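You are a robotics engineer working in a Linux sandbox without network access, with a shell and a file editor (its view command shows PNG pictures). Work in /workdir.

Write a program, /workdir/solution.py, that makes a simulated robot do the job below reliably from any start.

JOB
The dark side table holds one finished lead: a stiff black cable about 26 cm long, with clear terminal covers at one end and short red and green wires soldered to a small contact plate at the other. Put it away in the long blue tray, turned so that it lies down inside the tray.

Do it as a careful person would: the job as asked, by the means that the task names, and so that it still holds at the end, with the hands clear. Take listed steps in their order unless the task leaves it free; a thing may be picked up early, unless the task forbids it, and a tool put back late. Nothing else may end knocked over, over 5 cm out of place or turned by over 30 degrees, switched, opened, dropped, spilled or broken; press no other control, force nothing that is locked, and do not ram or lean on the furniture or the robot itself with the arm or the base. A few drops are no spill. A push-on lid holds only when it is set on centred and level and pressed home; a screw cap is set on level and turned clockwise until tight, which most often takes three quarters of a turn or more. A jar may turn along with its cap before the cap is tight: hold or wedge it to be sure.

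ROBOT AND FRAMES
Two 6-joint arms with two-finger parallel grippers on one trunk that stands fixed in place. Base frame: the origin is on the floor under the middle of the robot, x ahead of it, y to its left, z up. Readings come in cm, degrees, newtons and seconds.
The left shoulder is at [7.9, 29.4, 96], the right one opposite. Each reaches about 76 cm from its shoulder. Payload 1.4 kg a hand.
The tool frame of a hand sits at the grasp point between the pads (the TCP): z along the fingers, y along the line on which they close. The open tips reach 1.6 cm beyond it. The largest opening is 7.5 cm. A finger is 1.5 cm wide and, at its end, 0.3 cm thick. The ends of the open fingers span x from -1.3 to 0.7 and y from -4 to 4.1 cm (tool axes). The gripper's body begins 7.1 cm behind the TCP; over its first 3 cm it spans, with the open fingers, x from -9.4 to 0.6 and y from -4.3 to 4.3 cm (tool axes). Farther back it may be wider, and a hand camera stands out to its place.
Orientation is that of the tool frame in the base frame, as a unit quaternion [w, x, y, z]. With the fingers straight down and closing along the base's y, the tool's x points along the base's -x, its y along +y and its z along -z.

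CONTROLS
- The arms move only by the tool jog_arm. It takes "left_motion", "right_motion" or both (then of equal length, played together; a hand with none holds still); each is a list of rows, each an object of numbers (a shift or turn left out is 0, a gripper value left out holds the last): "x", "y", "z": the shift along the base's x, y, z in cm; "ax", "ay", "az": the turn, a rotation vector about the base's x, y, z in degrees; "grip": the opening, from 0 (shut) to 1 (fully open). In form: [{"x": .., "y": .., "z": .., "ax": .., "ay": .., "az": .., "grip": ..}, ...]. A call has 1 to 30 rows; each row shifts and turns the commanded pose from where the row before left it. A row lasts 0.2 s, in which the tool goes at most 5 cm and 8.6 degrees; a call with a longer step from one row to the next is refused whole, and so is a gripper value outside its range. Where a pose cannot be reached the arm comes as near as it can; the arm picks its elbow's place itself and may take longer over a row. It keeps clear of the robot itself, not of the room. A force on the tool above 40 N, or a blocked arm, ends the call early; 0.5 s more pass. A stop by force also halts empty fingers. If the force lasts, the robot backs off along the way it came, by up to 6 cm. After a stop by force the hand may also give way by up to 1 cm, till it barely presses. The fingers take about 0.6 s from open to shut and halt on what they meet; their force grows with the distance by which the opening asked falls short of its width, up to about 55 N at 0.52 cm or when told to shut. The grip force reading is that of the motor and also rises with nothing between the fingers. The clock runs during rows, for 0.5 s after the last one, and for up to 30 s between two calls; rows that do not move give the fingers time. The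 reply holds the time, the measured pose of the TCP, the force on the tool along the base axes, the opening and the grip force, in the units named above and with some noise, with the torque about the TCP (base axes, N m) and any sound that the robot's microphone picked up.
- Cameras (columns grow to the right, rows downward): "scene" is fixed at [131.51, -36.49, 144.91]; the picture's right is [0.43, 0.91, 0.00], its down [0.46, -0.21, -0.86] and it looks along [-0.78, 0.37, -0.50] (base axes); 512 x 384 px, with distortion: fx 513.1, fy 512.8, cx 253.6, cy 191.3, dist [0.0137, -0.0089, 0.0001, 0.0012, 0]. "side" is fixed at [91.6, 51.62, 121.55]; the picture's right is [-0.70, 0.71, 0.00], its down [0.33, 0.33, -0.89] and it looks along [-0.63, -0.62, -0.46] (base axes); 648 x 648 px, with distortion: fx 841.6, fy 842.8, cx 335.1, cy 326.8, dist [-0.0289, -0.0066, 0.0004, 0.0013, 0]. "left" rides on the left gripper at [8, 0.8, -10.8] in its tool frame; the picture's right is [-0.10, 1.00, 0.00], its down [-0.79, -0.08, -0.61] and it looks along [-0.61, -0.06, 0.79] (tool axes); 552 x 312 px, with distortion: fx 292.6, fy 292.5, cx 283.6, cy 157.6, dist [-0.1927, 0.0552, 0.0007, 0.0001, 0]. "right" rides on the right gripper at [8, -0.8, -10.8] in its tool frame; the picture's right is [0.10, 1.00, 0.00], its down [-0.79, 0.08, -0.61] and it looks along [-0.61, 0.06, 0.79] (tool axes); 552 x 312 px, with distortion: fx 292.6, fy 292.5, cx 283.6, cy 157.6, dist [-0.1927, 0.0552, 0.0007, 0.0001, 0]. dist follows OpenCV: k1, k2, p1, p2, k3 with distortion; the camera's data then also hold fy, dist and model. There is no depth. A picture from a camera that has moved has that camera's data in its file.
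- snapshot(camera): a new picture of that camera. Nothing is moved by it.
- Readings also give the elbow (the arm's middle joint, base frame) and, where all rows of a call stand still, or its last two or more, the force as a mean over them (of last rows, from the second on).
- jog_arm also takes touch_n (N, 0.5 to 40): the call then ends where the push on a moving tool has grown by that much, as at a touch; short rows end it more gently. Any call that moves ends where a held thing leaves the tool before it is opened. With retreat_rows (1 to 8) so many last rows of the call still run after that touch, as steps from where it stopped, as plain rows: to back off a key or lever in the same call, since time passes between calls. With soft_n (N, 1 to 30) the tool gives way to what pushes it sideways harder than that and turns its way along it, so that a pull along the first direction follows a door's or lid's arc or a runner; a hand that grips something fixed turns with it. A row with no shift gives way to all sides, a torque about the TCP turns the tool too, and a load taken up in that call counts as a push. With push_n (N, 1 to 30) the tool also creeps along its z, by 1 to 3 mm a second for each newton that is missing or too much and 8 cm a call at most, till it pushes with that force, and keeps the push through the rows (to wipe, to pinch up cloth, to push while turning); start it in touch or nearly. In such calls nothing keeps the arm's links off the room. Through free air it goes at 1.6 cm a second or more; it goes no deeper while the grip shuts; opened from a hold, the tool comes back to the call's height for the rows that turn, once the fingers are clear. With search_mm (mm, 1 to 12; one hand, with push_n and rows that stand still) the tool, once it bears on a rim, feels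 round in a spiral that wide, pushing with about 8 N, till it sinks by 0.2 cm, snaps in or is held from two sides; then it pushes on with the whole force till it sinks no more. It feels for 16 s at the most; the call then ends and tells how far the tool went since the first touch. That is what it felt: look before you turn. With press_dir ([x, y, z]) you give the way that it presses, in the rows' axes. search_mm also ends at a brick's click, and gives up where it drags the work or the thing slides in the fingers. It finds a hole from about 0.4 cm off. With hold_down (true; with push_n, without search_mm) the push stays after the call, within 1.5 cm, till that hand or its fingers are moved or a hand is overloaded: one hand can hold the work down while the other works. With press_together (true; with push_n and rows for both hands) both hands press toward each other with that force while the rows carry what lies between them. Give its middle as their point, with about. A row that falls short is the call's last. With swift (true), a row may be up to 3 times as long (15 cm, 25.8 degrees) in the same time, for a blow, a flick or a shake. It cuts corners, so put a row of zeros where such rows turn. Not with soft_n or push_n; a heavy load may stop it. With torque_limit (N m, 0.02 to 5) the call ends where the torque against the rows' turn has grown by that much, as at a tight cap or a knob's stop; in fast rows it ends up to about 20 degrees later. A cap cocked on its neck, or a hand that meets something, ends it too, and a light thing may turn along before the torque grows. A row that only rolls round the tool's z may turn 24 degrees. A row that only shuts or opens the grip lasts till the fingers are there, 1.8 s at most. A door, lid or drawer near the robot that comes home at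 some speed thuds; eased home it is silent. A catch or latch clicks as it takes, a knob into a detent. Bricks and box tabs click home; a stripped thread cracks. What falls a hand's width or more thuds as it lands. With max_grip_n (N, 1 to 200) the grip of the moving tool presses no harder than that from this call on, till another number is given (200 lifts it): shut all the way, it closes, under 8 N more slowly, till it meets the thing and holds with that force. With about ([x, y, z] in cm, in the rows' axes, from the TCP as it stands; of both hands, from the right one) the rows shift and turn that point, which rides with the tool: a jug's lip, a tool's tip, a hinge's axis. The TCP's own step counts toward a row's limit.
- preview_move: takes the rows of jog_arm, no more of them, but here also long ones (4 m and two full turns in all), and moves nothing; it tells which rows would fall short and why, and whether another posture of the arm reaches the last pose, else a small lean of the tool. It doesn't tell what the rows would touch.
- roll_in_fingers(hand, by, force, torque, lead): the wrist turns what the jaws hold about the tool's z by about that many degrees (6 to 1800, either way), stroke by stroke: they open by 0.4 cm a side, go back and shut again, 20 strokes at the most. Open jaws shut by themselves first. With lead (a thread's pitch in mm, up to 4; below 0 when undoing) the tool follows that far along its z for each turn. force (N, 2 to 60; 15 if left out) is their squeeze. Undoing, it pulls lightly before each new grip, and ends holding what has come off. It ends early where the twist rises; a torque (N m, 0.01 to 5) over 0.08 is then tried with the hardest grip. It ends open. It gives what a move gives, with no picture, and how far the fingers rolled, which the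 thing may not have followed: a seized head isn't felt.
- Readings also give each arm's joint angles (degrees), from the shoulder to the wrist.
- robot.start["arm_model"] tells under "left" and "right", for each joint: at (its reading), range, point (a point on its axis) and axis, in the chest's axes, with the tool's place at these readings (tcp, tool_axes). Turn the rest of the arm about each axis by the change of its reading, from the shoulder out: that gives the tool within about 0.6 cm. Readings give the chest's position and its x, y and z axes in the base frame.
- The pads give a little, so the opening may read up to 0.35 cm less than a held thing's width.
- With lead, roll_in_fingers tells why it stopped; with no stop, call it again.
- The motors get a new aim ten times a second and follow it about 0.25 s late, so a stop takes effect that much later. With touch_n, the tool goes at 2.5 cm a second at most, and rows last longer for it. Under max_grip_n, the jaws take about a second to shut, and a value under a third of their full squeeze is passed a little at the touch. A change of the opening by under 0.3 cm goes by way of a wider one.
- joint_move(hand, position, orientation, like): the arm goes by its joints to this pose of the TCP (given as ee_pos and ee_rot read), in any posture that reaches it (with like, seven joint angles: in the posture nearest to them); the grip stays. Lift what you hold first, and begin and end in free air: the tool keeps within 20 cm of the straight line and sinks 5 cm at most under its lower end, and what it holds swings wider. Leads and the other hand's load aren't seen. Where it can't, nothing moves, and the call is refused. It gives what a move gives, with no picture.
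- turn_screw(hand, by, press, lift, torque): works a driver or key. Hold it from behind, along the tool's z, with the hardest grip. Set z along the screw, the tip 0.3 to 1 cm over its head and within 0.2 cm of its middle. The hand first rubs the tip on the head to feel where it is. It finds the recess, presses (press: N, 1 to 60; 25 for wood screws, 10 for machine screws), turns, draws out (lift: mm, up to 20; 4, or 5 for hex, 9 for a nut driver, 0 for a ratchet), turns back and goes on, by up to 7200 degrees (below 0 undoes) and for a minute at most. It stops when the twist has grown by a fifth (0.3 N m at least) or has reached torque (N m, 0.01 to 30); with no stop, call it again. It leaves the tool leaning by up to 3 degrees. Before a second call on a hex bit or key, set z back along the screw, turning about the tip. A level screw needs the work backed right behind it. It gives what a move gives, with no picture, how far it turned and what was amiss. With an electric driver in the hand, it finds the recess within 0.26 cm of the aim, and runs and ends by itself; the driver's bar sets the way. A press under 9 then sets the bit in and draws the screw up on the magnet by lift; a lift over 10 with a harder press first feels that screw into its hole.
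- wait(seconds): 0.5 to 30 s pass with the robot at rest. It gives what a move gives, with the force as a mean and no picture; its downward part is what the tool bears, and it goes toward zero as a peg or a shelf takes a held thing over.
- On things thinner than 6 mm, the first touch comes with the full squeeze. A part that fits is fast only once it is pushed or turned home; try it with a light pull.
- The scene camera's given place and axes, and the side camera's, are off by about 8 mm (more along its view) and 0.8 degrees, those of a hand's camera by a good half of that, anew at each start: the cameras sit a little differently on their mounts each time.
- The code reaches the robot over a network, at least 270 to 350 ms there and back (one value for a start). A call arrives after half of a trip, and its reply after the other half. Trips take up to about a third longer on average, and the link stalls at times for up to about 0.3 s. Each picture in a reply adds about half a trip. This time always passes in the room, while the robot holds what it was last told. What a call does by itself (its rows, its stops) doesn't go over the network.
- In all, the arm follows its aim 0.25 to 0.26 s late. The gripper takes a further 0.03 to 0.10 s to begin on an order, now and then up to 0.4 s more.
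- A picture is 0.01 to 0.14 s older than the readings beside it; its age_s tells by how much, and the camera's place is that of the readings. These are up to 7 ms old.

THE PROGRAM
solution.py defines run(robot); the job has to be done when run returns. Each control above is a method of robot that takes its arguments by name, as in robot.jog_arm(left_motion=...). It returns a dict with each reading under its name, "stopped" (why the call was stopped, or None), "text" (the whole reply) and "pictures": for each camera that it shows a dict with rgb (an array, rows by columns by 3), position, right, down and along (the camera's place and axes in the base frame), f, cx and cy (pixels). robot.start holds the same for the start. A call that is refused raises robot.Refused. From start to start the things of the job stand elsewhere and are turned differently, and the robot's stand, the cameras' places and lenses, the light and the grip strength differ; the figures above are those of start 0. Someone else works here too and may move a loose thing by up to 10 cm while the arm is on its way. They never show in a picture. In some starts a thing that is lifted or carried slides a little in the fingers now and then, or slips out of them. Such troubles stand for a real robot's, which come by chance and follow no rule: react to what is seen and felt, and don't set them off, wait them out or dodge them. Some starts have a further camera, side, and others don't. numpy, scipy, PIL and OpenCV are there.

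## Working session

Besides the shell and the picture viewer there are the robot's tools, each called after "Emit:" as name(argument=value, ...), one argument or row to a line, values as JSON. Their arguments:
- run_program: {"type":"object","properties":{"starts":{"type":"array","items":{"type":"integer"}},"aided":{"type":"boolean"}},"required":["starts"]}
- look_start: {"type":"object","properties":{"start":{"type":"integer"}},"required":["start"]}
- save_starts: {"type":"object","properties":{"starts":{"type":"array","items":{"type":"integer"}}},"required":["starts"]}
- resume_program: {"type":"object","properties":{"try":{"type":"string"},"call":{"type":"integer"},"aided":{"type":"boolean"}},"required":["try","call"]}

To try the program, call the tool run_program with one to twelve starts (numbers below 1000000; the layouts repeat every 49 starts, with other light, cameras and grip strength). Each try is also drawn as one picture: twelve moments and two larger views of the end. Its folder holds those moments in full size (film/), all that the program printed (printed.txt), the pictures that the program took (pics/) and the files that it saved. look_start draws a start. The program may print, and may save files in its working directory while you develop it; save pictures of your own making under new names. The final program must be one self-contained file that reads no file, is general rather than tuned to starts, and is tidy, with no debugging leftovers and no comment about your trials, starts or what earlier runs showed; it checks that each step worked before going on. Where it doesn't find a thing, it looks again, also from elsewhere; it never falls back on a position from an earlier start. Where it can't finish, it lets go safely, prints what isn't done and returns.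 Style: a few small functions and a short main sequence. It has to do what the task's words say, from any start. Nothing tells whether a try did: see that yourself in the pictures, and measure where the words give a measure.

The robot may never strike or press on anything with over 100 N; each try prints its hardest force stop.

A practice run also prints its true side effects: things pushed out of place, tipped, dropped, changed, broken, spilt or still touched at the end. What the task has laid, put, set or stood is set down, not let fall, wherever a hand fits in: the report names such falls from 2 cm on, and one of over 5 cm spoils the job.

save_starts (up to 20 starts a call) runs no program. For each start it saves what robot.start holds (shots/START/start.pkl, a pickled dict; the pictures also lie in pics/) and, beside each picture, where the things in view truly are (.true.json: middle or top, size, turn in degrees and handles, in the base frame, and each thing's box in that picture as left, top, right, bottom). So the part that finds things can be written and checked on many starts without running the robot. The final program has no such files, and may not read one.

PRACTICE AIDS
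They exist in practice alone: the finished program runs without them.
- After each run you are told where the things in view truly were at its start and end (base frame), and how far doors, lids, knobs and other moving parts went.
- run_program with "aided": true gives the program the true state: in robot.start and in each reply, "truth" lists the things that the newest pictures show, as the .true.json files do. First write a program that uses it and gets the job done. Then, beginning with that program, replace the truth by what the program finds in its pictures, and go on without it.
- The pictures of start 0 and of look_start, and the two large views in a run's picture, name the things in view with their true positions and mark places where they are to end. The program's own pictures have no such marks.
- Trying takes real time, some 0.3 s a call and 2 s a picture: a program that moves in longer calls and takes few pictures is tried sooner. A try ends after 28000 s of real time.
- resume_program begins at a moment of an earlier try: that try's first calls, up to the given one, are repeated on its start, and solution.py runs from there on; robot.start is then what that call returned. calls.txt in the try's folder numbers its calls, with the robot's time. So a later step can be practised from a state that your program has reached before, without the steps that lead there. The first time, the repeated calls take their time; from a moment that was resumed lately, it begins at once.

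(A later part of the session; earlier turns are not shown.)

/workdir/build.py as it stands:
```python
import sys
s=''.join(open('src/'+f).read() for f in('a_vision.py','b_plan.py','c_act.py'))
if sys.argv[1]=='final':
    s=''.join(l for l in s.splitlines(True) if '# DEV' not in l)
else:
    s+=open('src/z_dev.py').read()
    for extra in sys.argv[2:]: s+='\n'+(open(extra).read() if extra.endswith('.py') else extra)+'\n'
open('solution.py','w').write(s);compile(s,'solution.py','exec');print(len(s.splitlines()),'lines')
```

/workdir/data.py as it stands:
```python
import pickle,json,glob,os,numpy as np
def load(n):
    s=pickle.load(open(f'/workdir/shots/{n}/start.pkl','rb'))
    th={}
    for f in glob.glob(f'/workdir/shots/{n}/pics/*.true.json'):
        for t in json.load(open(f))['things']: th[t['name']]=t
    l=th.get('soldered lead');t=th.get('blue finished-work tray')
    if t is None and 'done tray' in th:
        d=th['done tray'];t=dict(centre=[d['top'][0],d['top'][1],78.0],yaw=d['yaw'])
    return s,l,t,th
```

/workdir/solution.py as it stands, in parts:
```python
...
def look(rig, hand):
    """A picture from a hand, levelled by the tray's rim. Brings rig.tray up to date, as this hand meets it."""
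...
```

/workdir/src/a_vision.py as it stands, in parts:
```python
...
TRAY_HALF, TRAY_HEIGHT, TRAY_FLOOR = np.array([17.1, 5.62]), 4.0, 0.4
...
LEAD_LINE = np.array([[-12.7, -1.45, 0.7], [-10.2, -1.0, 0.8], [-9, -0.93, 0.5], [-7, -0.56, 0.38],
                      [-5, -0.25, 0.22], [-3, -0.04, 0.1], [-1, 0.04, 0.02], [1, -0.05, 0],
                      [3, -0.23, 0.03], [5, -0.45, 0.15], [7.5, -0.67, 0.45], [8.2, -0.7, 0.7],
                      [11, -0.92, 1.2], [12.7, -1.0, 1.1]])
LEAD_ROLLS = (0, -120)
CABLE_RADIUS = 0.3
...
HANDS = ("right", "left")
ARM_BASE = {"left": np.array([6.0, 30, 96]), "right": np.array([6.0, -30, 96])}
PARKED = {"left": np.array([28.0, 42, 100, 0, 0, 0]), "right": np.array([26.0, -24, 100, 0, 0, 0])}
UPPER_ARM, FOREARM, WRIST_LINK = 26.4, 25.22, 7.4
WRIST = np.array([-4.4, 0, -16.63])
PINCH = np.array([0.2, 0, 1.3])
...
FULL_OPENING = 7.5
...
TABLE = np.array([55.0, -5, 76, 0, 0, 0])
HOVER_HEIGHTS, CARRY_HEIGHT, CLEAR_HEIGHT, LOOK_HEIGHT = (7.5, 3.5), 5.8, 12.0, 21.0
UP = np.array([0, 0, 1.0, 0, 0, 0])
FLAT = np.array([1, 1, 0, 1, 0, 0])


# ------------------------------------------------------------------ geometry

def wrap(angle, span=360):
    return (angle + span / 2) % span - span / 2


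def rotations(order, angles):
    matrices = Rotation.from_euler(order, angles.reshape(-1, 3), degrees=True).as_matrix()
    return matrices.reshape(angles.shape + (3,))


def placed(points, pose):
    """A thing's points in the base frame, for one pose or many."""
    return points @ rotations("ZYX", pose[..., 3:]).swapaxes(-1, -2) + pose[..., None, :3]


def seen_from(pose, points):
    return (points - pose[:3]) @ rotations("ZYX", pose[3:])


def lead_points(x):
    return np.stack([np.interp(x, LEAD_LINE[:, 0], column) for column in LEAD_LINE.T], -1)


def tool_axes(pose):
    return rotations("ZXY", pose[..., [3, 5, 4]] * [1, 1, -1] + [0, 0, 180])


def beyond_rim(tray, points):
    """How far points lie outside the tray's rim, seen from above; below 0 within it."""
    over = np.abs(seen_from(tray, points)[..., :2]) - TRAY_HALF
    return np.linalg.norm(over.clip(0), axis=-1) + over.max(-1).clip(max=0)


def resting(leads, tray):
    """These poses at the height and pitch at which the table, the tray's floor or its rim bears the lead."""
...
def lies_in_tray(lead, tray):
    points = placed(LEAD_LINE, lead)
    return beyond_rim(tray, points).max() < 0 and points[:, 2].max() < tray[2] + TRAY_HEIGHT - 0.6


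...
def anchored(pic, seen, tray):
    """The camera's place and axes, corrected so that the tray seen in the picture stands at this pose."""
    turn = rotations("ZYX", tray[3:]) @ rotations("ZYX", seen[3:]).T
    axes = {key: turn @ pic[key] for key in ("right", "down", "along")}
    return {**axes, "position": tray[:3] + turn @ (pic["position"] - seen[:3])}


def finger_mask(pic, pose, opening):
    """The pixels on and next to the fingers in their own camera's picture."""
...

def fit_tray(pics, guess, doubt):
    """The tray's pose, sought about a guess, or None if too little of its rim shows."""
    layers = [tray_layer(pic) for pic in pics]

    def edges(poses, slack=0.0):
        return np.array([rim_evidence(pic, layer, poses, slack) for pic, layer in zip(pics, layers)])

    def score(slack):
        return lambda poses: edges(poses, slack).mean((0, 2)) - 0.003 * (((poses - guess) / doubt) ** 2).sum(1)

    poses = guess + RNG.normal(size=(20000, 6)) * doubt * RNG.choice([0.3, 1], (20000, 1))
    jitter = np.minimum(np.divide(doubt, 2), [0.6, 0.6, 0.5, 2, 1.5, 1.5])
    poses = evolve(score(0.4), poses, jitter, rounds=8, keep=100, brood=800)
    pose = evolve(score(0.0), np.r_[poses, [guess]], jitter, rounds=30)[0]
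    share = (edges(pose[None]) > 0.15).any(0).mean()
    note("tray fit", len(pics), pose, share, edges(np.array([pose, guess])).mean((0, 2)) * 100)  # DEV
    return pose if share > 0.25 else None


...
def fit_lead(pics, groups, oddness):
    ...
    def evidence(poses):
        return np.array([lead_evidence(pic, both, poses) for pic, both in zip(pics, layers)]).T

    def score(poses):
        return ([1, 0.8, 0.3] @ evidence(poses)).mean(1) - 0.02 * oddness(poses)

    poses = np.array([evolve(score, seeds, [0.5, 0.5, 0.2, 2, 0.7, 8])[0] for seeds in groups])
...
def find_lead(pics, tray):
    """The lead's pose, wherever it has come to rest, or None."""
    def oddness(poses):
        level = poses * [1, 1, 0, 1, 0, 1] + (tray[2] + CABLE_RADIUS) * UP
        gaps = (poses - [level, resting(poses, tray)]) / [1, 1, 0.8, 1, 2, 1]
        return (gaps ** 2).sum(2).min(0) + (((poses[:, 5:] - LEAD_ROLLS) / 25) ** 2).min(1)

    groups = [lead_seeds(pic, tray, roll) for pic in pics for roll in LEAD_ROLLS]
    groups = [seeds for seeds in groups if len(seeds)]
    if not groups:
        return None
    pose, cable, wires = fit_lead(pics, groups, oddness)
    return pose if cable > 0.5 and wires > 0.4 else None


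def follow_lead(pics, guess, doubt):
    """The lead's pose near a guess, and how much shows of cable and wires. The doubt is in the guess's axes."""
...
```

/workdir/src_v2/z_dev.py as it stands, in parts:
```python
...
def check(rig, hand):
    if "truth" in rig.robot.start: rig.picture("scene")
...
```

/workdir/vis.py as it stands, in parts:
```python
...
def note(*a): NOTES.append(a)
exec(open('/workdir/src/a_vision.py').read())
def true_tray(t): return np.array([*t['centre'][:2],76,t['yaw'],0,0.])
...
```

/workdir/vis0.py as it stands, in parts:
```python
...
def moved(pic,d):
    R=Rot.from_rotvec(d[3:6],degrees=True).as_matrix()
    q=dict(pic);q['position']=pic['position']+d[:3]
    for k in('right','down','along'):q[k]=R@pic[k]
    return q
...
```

```bash
cd /workdir && python3 - <<'EOF'
s=open('src/a_vision.py').read()
s=s.replace("HOVER_HEIGHTS, CARRY_HEIGHT, CLEAR_HEIGHT, LOOK_HEIGHT = (7.5, 3.5), 5.8, 12.0, 21.0","HOVER_HEIGHTS, CARRY_HEIGHT, CLEAR_HEIGHT, LOOK_HEIGHT = (7.5, 3.5), 6.0, 12.0, 21.0")
s=s.replace('''def fit_tray(pics, guess, doubt):
    """The tray's pose, sought about a guess, or None if too little of its rim shows."""''','''def fit_tray(pics, guess, doubt, least_share):
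    """The tray's pose, sought about a guess, or None if less than that share of its rim shows."""''')
s=s.replace("return pose if share > 0.25 else None","return pose if share > least_share else None")
s=s.replace('''        return ([1, 0.8, 0.3] @ evidence(poses)).mean(1) - 0.02 * oddness(poses)
''','''        each = [1, 1, 0.3] @ evidence(poses)
        return (each.max(1) + each.mean(1)) / 2 - 0.02 * oddness(poses)
''')
s=s.replace('''    def oddness(poses):
        level = poses * [1, 1, 0, 1, 0, 1] + (tray[2] + CABLE_RADIUS) * UP
        gaps = (poses - [level, resting(poses, tray)]) / [1, 1, 0.8, 1, 2, 1]
        return (gaps ** 2).sum(2).min(0) + (((poses[:, 5:] - LEAD_ROLLS) / 25) ** 2).min(1)
''','''    def rests(poses):
        both = np.array([poses * [1, 1, 0, 1, 0, 1] + (tray[2] + CABLE_RADIUS) * UP, resting(poses, tray)])
        return both, (((poses - both) / [1, 1, 0.8, 1, 2, 1]) ** 2).sum(2) + [[0], [2]]

    def oddness(poses):
        return rests(poses)[1].min(0) + (((poses[:, 5:] - LEAD_ROLLS) / 25) ** 2).min(1)
''')
s=s.replace('''    return pose if cable > 0.5 and wires > 0.4 else None
''','''    both, gaps = rests(pose[None])
    return both[gaps.argmin(), 0] if cable > 0.5 and wires > 0.4 else None
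''')
open('src/a_vision.py','w').write(s)
EOF
cat > src/b_plan.py <<'EOF'
# ------------------------------------------------------------------ planning

# A grip is (place along the lead, which of its ends the hand faces, lean toward that end).
GRIPS = np.array(list(product(np.arange(-5, 5.0), (1, -1), (-10, -5, 0, 5, 10, 15, 20, 24, 28, 32))))
GRIP_COST = (GRIPS[:, 0] / 3) ** 2 + (GRIPS[:, 2] / 15) ** 2 + ((GRIPS[:, 2] - 10) ** 2 / 16 - 12).clip(0) / 4
SIDES = np.array([0, -5, 5, -10, 10, -15, 15, -20, 20])
EASY_SIDE_TO_PICK, EASY_SIDE_TO_PUT = 7, 12
STOPOVER_COST = 6.0


def unwound(hand, heading):
    """The heading as the wrist reaches it without passing its stop."""
    ahead = -ARM_BASE[hand][1]
    return ahead + wrap(heading - ahead)


def reach_left(hand, poses):
    """How many cm of stretch the arm has to spare at these poses; below 0 also near a wrist joint's stop."""
    axes = tool_axes(poses)
    x, y, z = np.moveaxis(poses[..., :3] - ARM_BASE[hand] + axes @ (WRIST - PINCH), -1, 0)
    swing = np.arctan2(y, x)[..., None]
    outward = np.cos(swing) * axes[..., 0, :] + np.sin(swing) * axes[..., 1, :]
    sideways = np.cos(swing) * axes[..., 1, :] - np.sin(swing) * axes[..., 0, :]
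    pitch = np.arctan2(outward[..., 2], -axes[..., 2, 2])
    out, up = np.hypot(x, y) - 2 - WRIST_LINK * np.sin(pitch), z + WRIST_LINK * np.cos(pitch)
    span = np.hypot(out, up)
    fold = np.arccos(((span ** 2 + FOREARM ** 2 - UPPER_ARM ** 2) / (2 * span * FOREARM)).clip(-1, 1))
    bend = 76.2 + np.degrees(np.arctan2(up, out) - fold - pitch)
    roll = np.degrees(np.arctan2(sideways[..., 0], sideways[..., 1]))
    return np.min([UPPER_ARM + FOREARM - span, (88 - np.abs(bend)) / 4, (118 - np.abs(roll)) / 8], 0)


def pinches(hand, leads, grips):
    """The hand's pose, with no lean to the side, for each of these lead poses and each grip."""
    leads, (x, facing, lean) = np.atleast_2d(leads), np.atleast_2d(grips).T
    way = placed(lead_points(x + facing) - lead_points(x - facing), leads) - leads[:, None, :3]
    heading = unwound(hand, np.degrees(np.arctan2(way[..., 1], way[..., 0])))
    return np.dstack([placed(lead_points(x), leads), heading, lean - facing * leads[:, 4:5], 0 * heading])


def holds(hand, leads, grips, tray, easy_side):
    """The pinches, leant to the side as far as the arm needs it, and their costs."""
    upright = pinches(hand, leads, grips)
    poses = upright[..., None, :] + np.outer(SIDES, [0, 0, 0, 0, 0, 1])
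    spare = np.minimum(reach_left(hand, poses), reach_left(hand, poses + CARRY_HEIGHT * UP))
    cost = (SIDES / easy_side) ** 2 + (2 - spare).clip(0) ** 2 + np.where(spare < 0.4, np.inf, 0)
    upright[..., 5] = SIDES[cost.argmin(-1)]
    return upright, cost.min(-1) + (5 - room_at(tray, upright)).clip(0) ** 2


def room_at(tray, poses):
    """How far these poses lie from the tray's wall, on either side of it."""
    return np.abs(beyond_rim(tray, poses[..., :3]) + 0.3)


def tray_goals(lead, tray):
    """Poses of the lead on the tray's floor, and their costs."""
    bow = placed(lead_points([-12.0, 12.0]), lead * [0, 0, 0, 0, 0, 1])[:, 1].mean() / 2
    options = np.array(list(product((0, 180), np.arange(-2, 2.1, 0.5))))
    points = [(shift, bow if flip else -bow, TRAY_FLOOR + CABLE_RADIUS) for flip, shift in options]
    turns = [(tray[3] + flip, 0, lead[5]) for flip, _ in options]
    return np.c_[placed(np.array(points), tray), turns], 1.5 * options[:, 1] ** 2


def stopovers(lead, tray):
    """Poses of the lead on the table between where it lies and where the tray stands, clear of the tray."""
    spots = [a + share * (b - a) for a in placed(lead_points([-5.0, 0, 5]), lead)[:, :2]
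             for b in placed(np.array([[-7.0, 0, 0], [0, 0, 0]]), tray)[:, :2] for share in (0.15, 0.3, 0.45)]
    poses = np.array([[*spot, tray[2] + CABLE_RADIUS, tray[3] + turn, 0, lead[5]]
                      for spot in spots for turn in range(0, 360, 20)])
    return poses[beyond_rim(tray, placed(LEAD_LINE, poses)).min(1) > 3]


def best_put(hand, grips, tray, goals, goal_cost):
    """For each grip, the hand's pose at the best of these goals, and its cost."""
    poses, cost = holds(hand, goals, grips, tray, EASY_SIDE_TO_PUT)
    cost += goal_cost[:, None]
    return poses[cost.argmin(0), np.arange(cost.shape[1])], cost.min(0)


def plan(lead, tray, tried):
    """The cheapest way to bring the lead to the tray, by preference with a hand and facing not yet tried.

    Gives (hand, grip, pose to pick at, pose at a stopover on the table or None).
    """
    to_tray = {hand: best_put(hand, GRIPS, tray, *tray_goals(lead, tray)) for hand in HANDS}
    picks = {hand: [part[0] for part in holds(hand, lead, GRIPS, tray, EASY_SIDE_TO_PICK)] for hand in HANDS}

    def cheapest(puts):
        totals = {hand: GRIP_COST + picks[hand][1] + puts[hand][1] + ((puts[hand][0] - picks[hand][0])[:, 3] / 90) ** 2
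                  + [2 * tried.count((hand, facing)) for facing in GRIPS[:, 1]] for hand in HANDS}
        hand = min(HANDS, key=lambda h: totals[h].min())
        best = totals[hand].argmin()
        return totals[hand][best], hand, GRIPS[best], picks[hand][0][best], puts[hand][0][best]

    cost, hand, grip, pick, _ = cheapest(to_tray)
    note("plan direct", cost, hand, grip, pick, _)  # DEV
    stops = stopovers(lead, tray)
    if cost > 2 * STOPOVER_COST and len(stops):
        onward = [GRIP_COST + holds(h, stops, GRIPS, tray, EASY_SIDE_TO_PICK)[1] + to_tray[h][1] for h in HANDS]
        onward = np.min(onward, (0, 2)) + STOPOVER_COST
        detour, *steps = cheapest({h: best_put(h, GRIPS, tray, stops, onward) for h in HANDS})
        note("plan detour", detour, *steps)  # DEV
        if detour < cost:
            return steps
    expect(np.isfinite(cost), "the lead or the tray is out of reach")
    return hand, grip, pick, None


def viewpoint(hand, target, heading):
    """A pose from which the hand's camera overlooks the target, facing as near that heading as it can."""
    turn, lean, side, extra = np.array(list(product(range(-90, 91, 15), range(0, 51, 5), SIDES[:5], (0, 4, 8)))).T
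    heading = unwound(hand, heading + turn)
    back = 13 + 0.25 * lean + extra
    poses = np.c_[target[0] - back * np.cos(np.radians(heading)), target[1] - back * np.sin(np.radians(heading)),
                  np.full(len(back), TABLE[2] + LOOK_HEIGHT), heading, lean, side]
    cost = (turn / 20) ** 2 + (lean / 15) ** 2 + (side / 7) ** 2 + (extra / 4) ** 2
    cost += 100 * (1 - reach_left(hand, poses)).clip(0) + 10 * (22 - poses[:, 0]).clip(0)
    return poses[cost.argmin()]


EOF
python3 - <<'EOF'
s=open('/workdir/src/b_plan.py').read()
s=s.replace("GRIP_COST = (GRIPS[:, 0] / 3) ** 2 + (GRIPS[:, 2] / 15) ** 2 + ((GRIPS[:, 2] - 10) ** 2 / 16 - 12).clip(0) / 4",
"GRIP_COST = (GRIPS[:, 0] / 3) ** 2 + (GRIPS[:, 2] / 15) ** 2 + (np.abs(GRIPS[:, 2] - 10) - 14).clip(0) ** 2 / 16")
open('/workdir/src/b_plan.py','w').write(s)
s=open('/workdir/src/a_vision.py').read()
s=s.replace('''FLAT = np.array([1, 1, 0, 1, 0, 0])

''','''FLAT = np.array([1, 1, 0, 1, 0, 0])
ATTEMPTS = 10


class Setback(Exception):
    """A step did not work, and the job has to be taken up again from a fresh look."""


def expect(condition, trouble):
    if not condition:
        raise Setback(trouble)

''')
open('/workdir/src/a_vision.py','w').write(s)
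EOF
cat > src/c_act.py <<'EOF'
# ------------------------------------------------------------------ moving

class Rig:
    """The robot, its latest readings, and what the pictures have told so far."""

    def __init__(self, robot):
        self.robot, self.reading = robot, robot.start
        self.aim = {hand: self.pose(hand) for hand in HANDS}
        self.fixed_cameras = {name: {} for name in ("scene", "side") if name in robot.start["pictures"]}
        self.tray = None
        self.tried = []

    def pose(self, hand):
        w, x, y, z = self.reading[hand + "_ee_rot"]
        turn = Rotation.from_quat([x, y, z, w])
        heading, side, tip = (turn * Rotation.from_euler("y", np.pi)).as_euler("ZXY", degrees=True)
        return np.r_[self.reading[hand + "_ee_pos"] + turn.apply(PINCH), unwound(hand, heading), -tip, side]

    def opening(self, hand):
        return self.reading[hand + "_opening"]

    def holding(self, hand):
        return 0.2 < self.opening(hand) < 1.6

    def jog(self, hand, rows):
        """Play the rows; False if they were refused or cut short."""
        for first in range(0, len(rows), 30):
            try:
                self.reading = self.robot.jog_arm(**{hand + "_motion": rows[first:first + 30]})
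            except self.robot.Refused:
                return False
            if self.reading["stopped"]:
                return False
        return True

    def picture(self, camera):
        pic = self.robot.snapshot(camera=camera)["pictures"][camera]
        if camera in HANDS:
            return {**pic, "fingers": finger_mask(pic, self.pose(camera), self.opening(camera))}
        return pic


def move(rig, hand, goal, speed=3.0, opening=None):
    """Take the hand's aim to a pose in a straight line, at so many cm a row. False if it is held up."""
    way = goal - rig.aim[hand]
    count = 1 + int(1.6 * max(np.linalg.norm(way[:3]) / speed, np.linalg.norm(way[3:]) / 7))
    path = rig.aim[hand] + np.outer(1 - np.cos(np.linspace(0, np.pi, count + 1)), way) / 2
    axes = tool_axes(path)
    turns = Rotation.from_matrix(axes[1:] @ axes[:-1].swapaxes(1, 2)).as_rotvec(degrees=True)
    steps = np.c_[np.diff(path[:, :3] - axes @ PINCH, axis=0), turns]
    rows = [dict(zip(("x", "y", "z", "ax", "ay", "az"), step.tolist())) for step in steps]
    if opening is not None:
        rows[0]["grip"] = float(opening / FULL_OPENING)
    done = rig.jog(hand, rows) and np.linalg.norm((rig.pose(hand) - goal)[:3]) < 4
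    rig.aim[hand] = goal if done else rig.pose(hand)
    note("move", hand, goal, "err", rig.pose(hand) - goal, rig.reading["stopped"], rig.opening(hand))  # DEV
    return done


def set_opening(rig, hand, opening):
    rig.jog(hand, [{"grip": opening / FULL_OPENING}])


def touch_down(rig, hand, pose):
    """Sink onto a pose in small steps till the hand no longer follows. False if it doesn't end near the pose."""
    if move(rig, hand, pose + 1.5 * UP, speed=1.2):
        miss = (pose - rig.pose(hand)) * [1, 1, 0, 0, 0, 0]
        if np.linalg.norm(miss) > 0.5:
            move(rig, hand, rig.aim[hand] + miss)
    while rig.pose(hand)[2] > pose[2] - 2.5:
        before = rig.pose(hand)[2]
        done = move(rig, hand, rig.aim[hand] - 0.6 * UP)
        now = rig.pose(hand)[2]
        if not done or now - rig.aim[hand][2] > 1.2 + 4 * max(before - now - 0.2, 0):
            break
    note("touch", rig.pose(hand) - pose, rig.opening(hand))  # DEV
    return np.all(np.abs(rig.pose(hand) - pose)[:3] < [1.5, 1.5, 2.5])


def let_go(rig, hand):
    """Ease off, so that the fingers drag nothing along, and open them a little."""
    move(rig, hand, rig.aim[hand] + (rig.pose(hand) - rig.aim[hand] + 0.9) * UP)
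    check(rig, hand)  # DEV
    set_opening(rig, hand, 2.2)


def rise(rig, hand):
    """Take a low hand up, clear of the tray and the lead."""
    pose = rig.aim[hand]
    height = TABLE[2] + CLEAR_HEIGHT - pose[2]
    if height > 1:
        home = ARM_BASE[hand][:2] - pose[:2]
        move(rig, hand, pose + height * np.r_[0.15 * home / np.linalg.norm(home), 1, 0, 0, 0], speed=2)


def park(rig, hands=HANDS):
    for hand in hands:
        if np.linalg.norm((rig.pose(hand) - PARKED[hand])[:3]) > 3:
            rise(rig, hand)
            move(rig, hand, PARKED[hand])


def overlook(rig, hand, target, heading):
    """Bring this hand high over the target, with the other one out of its way."""
    park(rig, set(HANDS) - {hand})
    rise(rig, hand)
    move(rig, hand, viewpoint(hand, target, heading), opening=FULL_OPENING)


# ------------------------------------------------------------------ looking

def locate_tray(rig):
    """Find the tray with no guess at its place, and correct the fixed cameras' places by it."""
    park(rig)
    for camera in [*rig.fixed_cameras, *HANDS]:
        if camera in HANDS:
            overlook(rig, camera, TABLE, -ARM_BASE[camera][1])
        seen = fit_tray([rig.picture(camera)], TABLE, [14, 14, 1.2, 60, 0.8, 0.8], 0.5)
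        if seen is not None:
            break
    expect(seen is not None, "the tray was not found")
    rig.tray = seen * FLAT + TABLE * UP
    for camera in rig.fixed_cameras:
        pic = rig.picture(camera)
        seen = fit_tray([pic], rig.tray, [2, 2, 1.5, 1.5, 1, 1], 0.3)
        rig.fixed_cameras[camera] = anchored(pic, rig.tray if seen is None else seen, rig.tray)


def fixed_views(rig):
    """New pictures from the fixed cameras. Follows the tray in them, in case it has been moved."""
    pics = [{**rig.picture(camera), **place} for camera, place in rig.fixed_cameras.items()]
    seen = fit_tray(pics, rig.tray, [5, 5, 0.01, 10, 0.01, 0.01], 0.25)
    if seen is not None:
        rig.tray = seen * FLAT + TABLE * UP
    return pics


def match_to_arm(rig, hand, seen):
    """Shift the tray and the fixed cameras, so that the arm's readings bring the hand to what they show."""
    pinch = rig.pose(hand)[None, :3]
    shift = (pinch - placed(seen_from(seen, pinch), rig.tray))[0] * [1, 1, 0]
    note("match", shift, (seen - rig.tray)[3:])  # DEV
    rig.tray[:3] += shift
    for place in rig.fixed_cameras.values():
        place["position"] = place["position"] + shift


def survey(rig):
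    """Where the lead is, by the fixed cameras together with a hand's, from one place after another."""
    if rig.tray is None:
        locate_tray(rig)
    outlooks = [("right", rig.tray, wrap(rig.tray[3] - 30, 180) + 30), ("left", TABLE, -30), ("right", TABLE, 30)]
    for count, (hand, target, heading) in enumerate(outlooks):
        overlook(rig, hand, target, heading)
        pics, pic = fixed_views(rig), rig.picture(hand)
        seen = fit_tray([pic], rig.tray, [3, 3, 1.5, 3.5, 3.5, 3.5], 0.4)
        if seen is not None and count == 0:
            match_to_arm(rig, hand, seen)
        pics = [{**fixed, **place} for fixed, place in zip(pics, rig.fixed_cameras.values())]
        lead = find_lead(pics + [pic if seen is None else {**pic, **anchored(pic, seen, rig.tray)}], rig.tray)
        note("survey", lead, rig.tray)  # DEV
        if lead is not None:
            return lead
    raise Setback("the lead was not found")


def tray_under(rig, hand):
    """The tray's pose, set sideways and turned to where the hand sees it right below; None if it doesn't."""
    seen = fit_tray([rig.picture(hand)], rig.tray, [2, 2, 1, 3, 3, 3], 0.2)
    if seen is None:
        return None
    pinch, turn = rig.pose(hand)[:3], seen * [0, 0, 0, 1, 0, 0]
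    offset = placed(np.array([[seen_from(rig.tray, pinch)[0], seen_from(seen, pinch)[1], 0]]), turn)[0]
    return np.r_[pinch[:2] - offset[:2], TABLE[2], turn[3:]]


def grip_as_seen(pics, hand, pose, lead, grip):
    """The grip, with the place along the lead at which the pictures show the hand at this pose to hold it."""
    guess = lead * [0, 0, 0, 0, 0, 1]
    guess[3] = pose[3] - pinches(hand, guess, grip)[0, 0, 3]
    guess[:3] = pose[:3] - pinches(hand, guess, grip)[0, 0, :3]
    seen, cable, wires = follow_lead(pics, guess, [3, 0.7, 0.7, 3, 2, 15])
    note("held", seen - guess, seen_from(seen, pose[:3]), grip, cable, wires)  # DEV
    return np.r_[seen_from(seen, pose[:3])[0], grip[1:]] if cable > 0.3 and wires > 0.3 else grip


# ------------------------------------------------------------------ the job

def line_up_with_cable(rig, hand, lead, grip, pose):
    """Bring the open fingers down over the cable, steered by the hand's camera. Gives the pose to pinch at."""
    overlook(rig, hand, lead, pose[3])
    opening = np.clip(2 * room_at(rig.tray, pose) - 5, 2.6, 4.2)
    seen = lead
    for height in HOVER_HEIGHTS:
        expect(move(rig, hand, pose + height * UP, speed=2, opening=opening), "the hand was held up over the lead")
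        now = find_lead(fixed_views(rig), rig.tray)
        expect(now is None or np.linalg.norm((now - lead)[:2]) < 2.5, "the lead was moved")
        seen, cable, _ = follow_lead([rig.picture(hand)], seen, [1.6, 2, 0.9, 3, 3, 15])
        expect(cable > 0.4, "the lead did not show under the hand")
        nearest = np.r_[seen_from(seen, pose[:3])[0], grip[1:]]
        note("hover", (pinches(hand, seen, nearest)[0, 0] - pose), nearest, cable)  # DEV
        pose = pose + (pinches(hand, seen, nearest)[0, 0] - pose) * FLAT
    return pose


def pinch_cable(rig, hand, pose):
    """Feel for the ground under the cable and shut the fingers. Gives how much too high the arm reads there."""
    ground = TABLE[2] + CABLE_RADIUS + TRAY_FLOOR * (beyond_rim(rig.tray, pose[:3]) < 0)
    expect(touch_down(rig, hand, np.r_[pose[:2], ground, pose[3:]]), "the fingers did not get down to the cable")
    excess = rig.pose(hand)[2] - ground
    if pose[2] > ground + 0.5:
        move(rig, hand, pose + (excess + 0.8) * UP, speed=1.2)
    rig.picture(hand)  # DEV
    set_opening(rig, hand, 0)
    note("shut", rig.opening(hand), rig.pose(hand))  # DEV
    return excess


def carry(rig, hand, pose, speed=2.0):
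    done = move(rig, hand, pose, speed)
    expect(rig.holding(hand), "the lead slipped out of the fingers")
    expect(done, "the hand was held up with the lead")


def line_up_with_tray(rig, hand, lead, grip, excess):
    """Carry the lead to where it is seen to hang over the tray's floor. Gives the pose to lay it down at."""
    tray, in_sight = rig.tray, False
    for _ in range(6):
        (pose,), (cost,) = best_put(hand, grip, tray, *tray_goals(lead, tray))
        expect(np.isfinite(cost), "the tray is out of reach")
        miss = pose - rig.pose(hand)
        note("put", pose, cost, miss, in_sight)  # DEV
        if in_sight and np.linalg.norm(miss[:2]) < 1.5 and abs(miss[3]) < 8:
            return pose
        carry(rig, hand, pose + (CARRY_HEIGHT + excess) * UP)
        pics, under = fixed_views(rig), tray_under(rig, hand)
        in_sight = under is not None
        tray = under if in_sight else rig.tray
        pics = [{**pic, **anchored(pic, rig.tray, tray)} for pic in pics]
        grip = grip_as_seen(pics, hand, rig.pose(hand) - excess * UP, lead, grip)
    raise Setback("the lead could not be lined up with the tray")


def move_lead(rig, lead):
    """Lay the lead into the tray, or down at a stopover if no hand reaches both. Failing that, put it back."""
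    hand, grip, origin, stopover = plan(lead, rig.tray, rig.tried)
    rig.tried.append((hand, grip[1]))
    origin = line_up_with_cable(rig, hand, lead, grip, origin)
    excess = pinch_cable(rig, hand, origin)
    lifted = np.r_[origin[:2], origin[2] + excess + CARRY_HEIGHT + 1, origin[3], grip[2], origin[5]]
    try:
        expect(rig.holding(hand), "the fingers missed the cable")
        carry(rig, hand, lifted, speed=1.2)
        check(rig, hand)  # DEV
        if stopover is None:
            pose = line_up_with_tray(rig, hand, lead, grip, excess)
        else:
            pose = stopover
            carry(rig, hand, pose + (CARRY_HEIGHT + excess) * UP)
        expect(touch_down(rig, hand, pose + excess * UP), "the lead did not come down where it should")
    except Setback:
        if rig.holding(hand):
            move(rig, hand, rig.aim[hand] + (lifted - rig.aim[hand]) * UP, speed=1.2)
            move(rig, hand, lifted, speed=2)
            touch_down(rig, hand, origin + excess * UP)
        raise
    finally:
        let_go(rig, hand)


def put_away(rig):
    """Work till the lead is seen to lie in the tray. Gives None then, else the last trouble."""
    for _ in range(ATTEMPTS):
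        try:
            lead = survey(rig)
            if lies_in_tray(lead, rig.tray):
                return None
            move_lead(rig, lead)
            trouble = "it was not seen to lie there"
        except Setback as setback:
            note("SETBACK", setback)  # DEV
            trouble, rig.tray = setback, None
    return trouble


def run(robot):
    rig = Rig(robot)
    trouble = put_away(rig)
    park(rig)
    print(f"Not done: the lead is not put away in the tray ({trouble})." if trouble else "The lead lies in the tray.")
EOF
python3 build.py dev
cat > t4.py <<'EOF'
import time
log=[]
def note(*a): log.append(a)
exec(open('src/a_vision.py').read()+open('src/b_plan.py').read())
from data import *
np.set_printoptions(precision=1,suppress=True,linewidth=170)
rng=np.random.default_rng(1);bad=0;tot=0;det=0
def pl(L,T):
    try: return plan(L,T,[])
    except Setback: return None
for n in range(49):
    s,l,t,th=load(n)
    L=np.array([*l['centre'][:2],76.3,l['yaw']+5,0,0]);T=np.array([*t['centre'][:2],76,t['yaw'],0,0.])
    L[:3]+=placed(np.array([[0,1.2,0]]),L*[0,0,0,1,1,1])[0]
    log.clear();t0=time.time();p=pl(L,T)
    e=log[-1] if p and p[3] is not None else log[0]
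    if log[0][1]>7:print(n,e[0],round(log[0][1],1),round(e[1],1),*e[2:],round(time.time()-t0,1), p is None)
    for k in range(4):
        a=rng.uniform(0,6.3);d=np.r_[rng.uniform(5,10)*np.array([np.cos(a),np.sin(a)]),0,0,0,0]
        L2,T2=(L+d,T) if k<3 else (L,T+d)
        if beyond_rim(T2,placed(LEAD_LINE,L2)).min()<1:continue
        p=pl(L2,T2);tot+=1;det+=bool(p and p[3] is not None)
        if p is None:print('   none',n,k,L2[:4],T2[:4]);bad+=1
print(bad,det,tot)
EOF
OMP_NUM_THREADS=1 python3 t4.py
```

```text
735 lines
3 plan detour inf 11.3 left [ 0. -1. 10.] [ 53.2  13.8  76.3 -52.6  10.    0. ] [  52.8    4.1   76.3 -120.6   10.    10. ] 9.6 False
5 plan detour 17.1 14.5 left [-2.  1. 15.] [ 55.3  12.5  76.4 -13.7  15.    0. ] [52.6  8.6 76.4 41.3 15.   0. ] 7.4 False
16 plan detour inf 17.5 left [-1.  1.  5.] [ 50.5  18.4  76.3 -33.1   5.    0. ] [52.  13.  76.3 44.9  5.   0. ] 12.1 False
43 plan direct 12.1 12.1 right [ 4. -1. 28.] [ 52.   10.   76.4  99.7  28.  -15. ] [59.9 -8.6 76.8 33.7 28.   0. ] 9.6 False
45 plan detour inf 14.4 left [ 1. -1. 10.] [ 53.2  15.6  76.3 -38.9  10.    0. ] [ 55.    7.   76.3  41.1  10.  -10. ] 8.4 False
0 9 163
```

Emit:
run_program(
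  starts=[23,24,25,3],
  aided=true,
)

```text
start 23: the program ran to its end; ended at 125 s after 47 calls; force stops 0; side effects: none; picture: runs/008_start23/film.png
truly, at the start (base frame, cm): soldered lead middle [35.1, -1.8, 77.1], turned -143.0 degrees; done tray top [51.5, -12.6, 76.4], turned -149.0 degrees; top left small parts cabinet drawer middle [46.1, -39.5, 87.0], slid to 0.0 (shut 0.0, open 12.5); spare notched contact plate middle [38.4, -41.0, 85.7], turned -135.0 degrees; blue finished-work tray middle [51.5, -12.6, 78.0], turned -149.0 degrees; top second small parts cabinet drawer middle [41.5, -44.0, 87.0], slid to 0.0 (shut 0.0, open 12.5); spare notched contact plate middle [41.3, -43.8, 85.7], turned -110.0 degrees; second left small parts cabinet drawer middle [46.1, -39.5, 79.7], slid to 0.0 (shut 0.0, open 12.5); second second small parts cabinet drawer middle [41.5, -44.0, 79.7], slid to 0.0 (shut 0.0, open 12.5); top third small parts cabinet drawer middle [37.0, -48.6, 87.0], slid to 0.0 (shut 0.0, open 12.5); third left small parts cabinet drawer middle [46.1, -39.5, 72.4], slid to 0.0 (shut 0.0, open 12.5); second third small parts cabinet drawer middle [37.0, -48.6, 79.7], slid to 0.0 (shut 0.0, open 12.5); third second small parts cabinet drawer middle [41.5, -44.0, 72.4], slid to 0.0 (shut 0.0, open 12.5); top right small parts cabinet drawer middle [32.4, -53.2, 87.0], slid to 0.0 (shut 0.0, open 12.5); third third small parts cabinet drawer middle [37.0, -48.6, 72.4], slid to 0.0 (shut 0.0, open 12.5); sponge middle [24.7, -31.8, 63.6]
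truly, at the end (base frame, cm): soldered lead middle [51.2, -11.3, 77.6], turned -154.0 degrees; done tray top [51.4, -12.6, 76.4], turned -149.0 degrees; spare notched contact plate middle [38.4, -41.0, 85.7], turned -135.0 degrees; rubber grommet middle [33.5, -45.9, 85.5], turned -135.0 degrees; top left small parts cabinet drawer middle [46.1, -39.5, 87.0], slid to 0.0 (shut 0.0, open 12.5); top second small parts cabinet drawer middle [41.5, -44.0, 87.0], slid to 0.0 (shut 0.0, open 12.5); spare notched contact plate middle [41.3, -43.8, 85.7], turned -110.0 degrees; rubber grommet middle [36.3, -47.1, 85.5], turned -135.0 degrees; top third small parts cabinet drawer middle [37.0, -48.6, 87.0], slid to 0.0 (shut 0.0, open 12.5); top right small parts cabinet drawer middle [32.4, -53.2, 87.0], slid to 0.0 (shut 0.0, open 12.5); second left small parts cabinet drawer middle [46.1, -39.5, 79.7], slid to 0.0 (shut 0.0, open 12.5); second second small parts cabinet drawer middle [41.5, -44.0, 79.7], slid to 0.0 (shut 0.0, open 12.5); second third small parts cabinet drawer middle [37.0, -48.6, 79.7], slid to 0.0 (shut 0.0, open 12.5); second right small parts cabinet drawer middle [32.4, -53.2, 79.7], slid to 0.0 (shut 0.0, open 12.5); blue finished-work tray middle [51.4, -12.6, 78.0], turned -149.0 degrees; third left small parts cabinet drawer middle [46.1, -39.5, 72.4], slid to 0.0 (shut 0.0, open 12.5)
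truly, parts that move: top left small parts cabinet drawer slides from 0 (shut) to 125 (open) mm: 0 at the start, 0 to 0 on the way, 0 at the end; top second small parts cabinet drawer slides from 0 (shut) to 125 (open) mm: 0 at the start, 0 to 0 on the way, 0 at the end; second left small parts cabinet drawer slides from 0 (shut) to 125 (open) mm: 0 at the start, 0 to 0 on the way, 0 at the end; second second small parts cabinet drawer slides from 0 (shut) to 125 (open) mm: 0 at the start, 0 to 0 on the way, 0 at the end; top third small parts cabinet drawer slides from 0 (shut) to 125 (open) mm: 0 at the start, 0 to 0 on the way, 0 at the end; third left small parts cabinet drawer slides from 0 (shut) to 125 (open) mm: 0 at the start, 0 to 0 on the way, 0 at the end; second third small parts cabinet drawer slides from 0 (shut) to 125 (open) mm: 0 at the start, 0 to 0 on the way, 0 at the end; third second small parts cabinet drawer slides from 0 (shut) to 125 (open) mm: 0 at the start, 0 to 0 on the way, 0 at the end
The lead lies in the tray.

start 24: the program ran to its end; ended at 124 s after 46 calls; force stops 0; side effects: none; picture: runs/008_start24/film.png
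truly, at the start (base frame, cm): soldered lead middle [38.1, 13.8, 77.2], turned -144.0 degrees; done tray top [52.5, -1.1, 76.4], turned -7.0 degrees; blue finished-work tray middle [52.5, -1.1, 78.0], turned -7.0 degrees; spare notched contact plate middle [42.0, -37.4, 85.7], turned -135.0 degrees; top left small parts cabinet drawer middle [49.6, -35.9, 87.0], slid to 0.0 (shut 0.0, open 12.5); top second small parts cabinet drawer middle [45.1, -40.5, 87.0], slid to 0.0 (shut 0.0, open 12.5); spare notched contact plate middle [44.8, -40.3, 85.7], turned -110.0 degrees; second left small parts cabinet drawer middle [49.6, -35.9, 79.7], slid to 0.0 (shut 0.0, open 12.5); second second small parts cabinet drawer middle [45.1, -40.5, 79.7], slid to 0.0 (shut 0.0, open 12.5); sponge middle [28.3, -28.3, 63.6]; spare notched contact plate middle [47.6, -43.1, 85.7], turned -85.0 degrees; third left small parts cabinet drawer middle [49.6, -35.9, 72.4], slid to 0.0 (shut 0.0, open 12.5); second third small parts cabinet drawer middle [40.5, -45.1, 79.7], slid to 0.0 (shut 0.0, open 12.5); third second small parts cabinet drawer middle [45.1, -40.5, 72.4], slid to 0.0 (shut 0.0, open 12.5); third third small parts cabinet drawer middle [40.5, -45.1, 72.4], slid to 0.0 (shut 0.0, open 12.5); bottom left small parts cabinet drawer middle [49.6, -35.9, 65.1], slid to 0.0 (shut 0.0, open 12.5)
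truly, at the end (base frame, cm): soldered lead middle [52.4, -0.9, 77.6], turned 168.0 degrees; done tray top [52.5, -1.1, 76.4], turned -7.0 degrees; rubber grommet middle [37.0, -42.4, 85.5], turned -135.0 degrees; rubber grommet middle [39.8, -43.5, 85.5], turned -135.0 degrees; top second small parts cabinet drawer middle [45.1, -40.5, 87.0], slid to 0.0 (shut 0.0, open 12.5); top third small parts cabinet drawer middle [40.5, -45.1, 87.0], slid to 0.0 (shut 0.0, open 12.5); top left small parts cabinet drawer middle [49.6, -35.9, 87.0], slid to 0.0 (shut 0.0, open 12.5); top right small parts cabinet drawer middle [35.9, -49.6, 87.0], slid to 0.0 (shut 0.0, open 12.5); second second small parts cabinet drawer middle [45.1, -40.5, 79.7], slid to 0.0 (shut 0.0, open 12.5); second third small parts cabinet drawer middle [40.5, -45.1, 79.7], slid to 0.0 (shut 0.0, open 12.5); second left small parts cabinet drawer middle [49.6, -35.9, 79.7], slid to 0.0 (shut 0.0, open 12.5); second right small parts cabinet drawer middle [35.9, -49.6, 79.7], slid to 0.0 (shut 0.0, open 12.5); sponge middle [28.3, -28.3, 63.6]; third second small parts cabinet drawer middle [45.1, -40.5, 72.4], slid to 0.0 (shut 0.0, open 12.5); third third small parts cabinet drawer middle [40.5, -45.1, 72.4], slid to 0.0 (shut 0.0, open 12.5); third left small parts cabinet drawer middle [49.6, -35.9, 72.4], slid to 0.0 (shut 0.0, open 12.5)
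truly, parts that move: top left small parts cabinet drawer slides from 0 (shut) to 125 (open) mm: 0 at the start, 0 to 0 on the way, 0 at the end; top second small parts cabinet drawer slides from 0 (shut) to 125 (open) mm: 0 at the start, 0 to 0 on the way, 0 at the end; second left small parts cabinet drawer slides from 0 (shut) to 125 (open) mm: 0 at the start, 0 to 0 on the way, 0 at the end; second second small parts cabinet drawer slides from 0 (shut) to 125 (open) mm: 0 at the start, 0 to 0 on the way, 0 at the end; third left small parts cabinet drawer slides from 0 (shut) to 125 (open) mm: 0 at the start, 0 to 0 on the way, 0 at the end; second third small parts cabinet drawer slides from 0 (shut) to 125 (open) mm: 0 at the start, 0 to 0 on the way, 0 at the end; third second small parts cabinet drawer slides from 0 (shut) to 125 (open) mm: 0 at the start, 0 to 0 on the way, 0 at the end; third third small parts cabinet drawer slides from 0 (shut) to 125 (open) mm: 0 at the start, 0 to 0 on the way, 0 at the end
The lead lies in the tray.

start 25: the program ran to its end; ended at 128 s after 47 calls; force stops 0; side effects: none; picture: runs/008_start25/film.png
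truly, at the start (base frame, cm): soldered lead middle [53.7, 1.3, 77.2], turned 39.0 degrees; done tray top [58.1, -12.1, 76.4], turned -114.0 degrees; spare notched contact plate middle [45.5, -41.0, 85.7], turned -135.0 degrees; top left small parts cabinet drawer middle [53.2, -39.5, 87.0], slid to 0.0 (shut 0.0, open 12.5); top second small parts cabinet drawer middle [48.6, -44.0, 87.0], slid to 0.0 (shut 0.0, open 12.5); blue finished-work tray middle [58.1, -12.1, 78.0], turned -114.0 degrees; spare notched contact plate middle [48.3, -43.8, 85.7], turned -110.0 degrees; second left small parts cabinet drawer middle [53.2, -39.5, 79.7], slid to 0.0 (shut 0.0, open 12.5); top third small parts cabinet drawer middle [44.0, -48.6, 87.0], slid to 0.0 (shut 0.0, open 12.5); second second small parts cabinet drawer middle [48.6, -44.0, 79.7], slid to 0.0 (shut 0.0, open 12.5); second third small parts cabinet drawer middle [44.0, -48.6, 79.7], slid to 0.0 (shut 0.0, open 12.5); third left small parts cabinet drawer middle [53.2, -39.5, 72.4], slid to 0.0 (shut 0.0, open 12.5); sponge middle [31.8, -31.8, 63.6]; third second small parts cabinet drawer middle [48.6, -44.0, 72.4], slid to 0.0 (shut 0.0, open 12.5); second right small parts cabinet drawer middle [39.5, -53.2, 79.7], slid to 0.0 (shut 0.0, open 12.5); third third small parts cabinet drawer middle [44.0, -48.6, 72.4], slid to 0.0 (shut 0.0, open 12.5)
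truly, at the end (base frame, cm): soldered lead middle [58.6, -13.4, 77.6], turned 56.0 degrees; done tray top [58.0, -11.9, 76.4], turned -115.0 degrees; rubber grommet middle [40.5, -45.9, 85.5], turned -135.0 degrees; rubber grommet middle [43.4, -47.1, 85.5], turned -135.0 degrees; top second small parts cabinet drawer middle [48.6, -44.0, 87.0], slid to 0.0 (shut 0.0, open 12.5); top third small parts cabinet drawer middle [44.0, -48.6, 87.0], slid to 0.0 (shut 0.0, open 12.5); top left small parts cabinet drawer middle [53.2, -39.5, 87.0], slid to 0.0 (shut 0.0, open 12.5); top right small parts cabinet drawer middle [39.5, -53.2, 87.0], slid to 0.0 (shut 0.0, open 12.5); second second small parts cabinet drawer middle [48.6, -44.0, 79.7], slid to 0.0 (shut 0.0, open 12.5); second third small parts cabinet drawer middle [44.0, -48.6, 79.7], slid to 0.0 (shut 0.0, open 12.5); second left small parts cabinet drawer middle [53.2, -39.5, 79.7], slid to 0.0 (shut 0.0, open 12.5); second right small parts cabinet drawer middle [39.5, -53.2, 79.7], slid to 0.0 (shut 0.0, open 12.5); sponge middle [31.8, -31.8, 63.6]; blue finished-work tray middle [58.0, -11.9, 78.0], turned -115.0 degrees; third second small parts cabinet drawer middle [48.6, -44.0, 72.4], slid to 0.0 (shut 0.0, open 12.5); third third small parts cabinet drawer middle [44.0, -48.6, 72.4], slid to 0.0 (shut 0.0, open 12.5)
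truly, parts that move: top left small parts cabinet drawer slides from 0 (shut) to 125 (open) mm: 0 at the start, 0 to 0 on the way, 0 at the end; top second small parts cabinet drawer slides from 0 (shut) to 125 (open) mm: 0 at the start, 0 to 0 on the way, 0 at the end; second left small parts cabinet drawer slides from 0 (shut) to 125 (open) mm: 0 at the start, 0 to 0 on the way, 0 at the end; top third small parts cabinet drawer slides from 0 (shut) to 125 (open) mm: 0 at the start, 0 to 0 on the way, 0 at the end; second second small parts cabinet drawer slides from 0 (shut) to 125 (open) mm: 0 at the start, 0 to 0 on the way, 0 at the end; second third small parts cabinet drawer slides from 0 (shut) to 125 (open) mm: 0 at the start, 0 to 0 on the way, 0 at the end; third left small parts cabinet drawer slides from 0 (shut) to 125 (open) mm: 0 at the start, 0 to 0 on the way, 0 at the end; third second small parts cabinet drawer slides from 0 (shut) to 125 (open) mm: 0 at the start, 0 to 0 on the way, 0 at the end
The lead lies in the tray.

start 3: the program ran to its end; ended at 226 s after 81 calls; force stops 0; side effects: none; picture: runs/008_start3/film.png
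truly, at the start (base frame, cm): soldered lead middle [54.1, 14.6, 77.2], turned 125.0 degrees; done tray top [61.0, -8.2, 76.4], turned 42.0 degrees; spare notched contact plate middle [45.5, -33.9, 85.7], turned -135.0 degrees; rubber grommet middle [40.5, -38.9, 85.5], turned -135.0 degrees; top left small parts cabinet drawer middle [53.2, -32.4, 87.0], slid to 0.0 (shut 0.0, open 12.5); top second small parts cabinet drawer middle [48.6, -37.0, 87.0], slid to 0.0 (shut 0.0, open 12.5); spare notched contact plate middle [48.3, -36.7, 85.7], turned -110.0 degrees; rubber grommet middle [43.4, -40.0, 85.5], turned -135.0 degrees; top third small parts cabinet drawer middle [44.0, -41.5, 87.0], slid to 0.0 (shut 0.0, open 12.5); second left small parts cabinet drawer middle [53.2, -32.4, 79.7], slid to 0.0 (shut 0.0, open 12.5); blue finished-work tray middle [61.0, -8.2, 78.0], turned 42.0 degrees; second second small parts cabinet drawer middle [48.6, -37.0, 79.7], slid to 0.0 (shut 0.0, open 12.5); rubber grommet middle [44.5, -42.8, 85.5], turned -135.0 degrees; sponge middle [31.8, -24.7, 63.6]; spare notched contact plate middle [51.2, -39.5, 85.7], turned -85.0 degrees; top right small parts cabinet drawer middle [39.5, -46.1, 87.0], slid to 0.0 (shut 0.0, open 12.5)
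truly, at the end (base frame, cm): soldered lead middle [60.7, -7.0, 77.6], turned -143.0 degrees; done tray top [61.1, -8.0, 76.4], turned 42.0 degrees; rubber grommet middle [40.5, -38.9, 85.5], turned -135.0 degrees; rubber grommet middle [43.4, -40.0, 85.5], turned -135.0 degrees; top third small parts cabinet drawer middle [44.0, -41.5, 87.0], slid to 0.0 (shut 0.0, open 12.5); top second small parts cabinet drawer middle [48.6, -37.0, 87.0], slid to 0.0 (shut 0.0, open 12.5); top right small parts cabinet drawer middle [39.5, -46.1, 87.0], slid to 0.0 (shut 0.0, open 12.5); top left small parts cabinet drawer middle [53.2, -32.4, 87.0], slid to 0.0 (shut 0.0, open 12.5); second third small parts cabinet drawer middle [44.0, -41.5, 79.7], slid to 0.0 (shut 0.0, open 12.5); second second small parts cabinet drawer middle [48.6, -37.0, 79.7], slid to 0.0 (shut 0.0, open 12.5); second right small parts cabinet drawer middle [39.5, -46.1, 79.7], slid to 0.0 (shut 0.0, open 12.5); second left small parts cabinet drawer middle [53.2, -32.4, 79.7], slid to 0.0 (shut 0.0, open 12.5); sponge middle [31.8, -24.7, 63.6]; third third small parts cabinet drawer middle [44.0, -41.5, 72.4], slid to 0.0 (shut 0.0, open 12.5); third second small parts cabinet drawer middle [48.6, -37.0, 72.4], slid to 0.0 (shut 0.0, open 12.5); third right small parts cabinet drawer middle [39.5, -46.1, 72.4], slid to 0.0 (shut 0.0, open 12.5)
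truly, parts that move: top left small parts cabinet drawer slides from 0 (shut) to 125 (open) mm: 0 at the start, 0 to 0 on the way, 0 at the end; top second small parts cabinet drawer slides from 0 (shut) to 125 (open) mm: 0 at the start, 0 to 0 on the way, 0 at the end; top third small parts cabinet drawer slides from 0 (shut) to 125 (open) mm: 0 at the start, 0 to 0 on the way, 0 at the end; second left small parts cabinet drawer slides from 0 (shut) to 125 (open) mm: 0 at the start, 0 to 0 on the way, 0 at the end; second second small parts cabinet drawer slides from 0 (shut) to 125 (open) mm: 0 at the start, 0 to 0 on the way, 0 at the end; top right small parts cabinet drawer slides from 0 (shut) to 125 (open) mm: 0 at the start, 0 to 0 on the way, 0 at the end; second third small parts cabinet drawer slides from 0 (shut) to 125 (open) mm: 0 at the start, 0 to 0 on the way, 0 at the end; second right small parts cabinet drawer slides from 0 (shut) to 125 (open) mm: 0 at the start, 0 to 0 on the way, 0 at the end
The lead lies in the tray.
```

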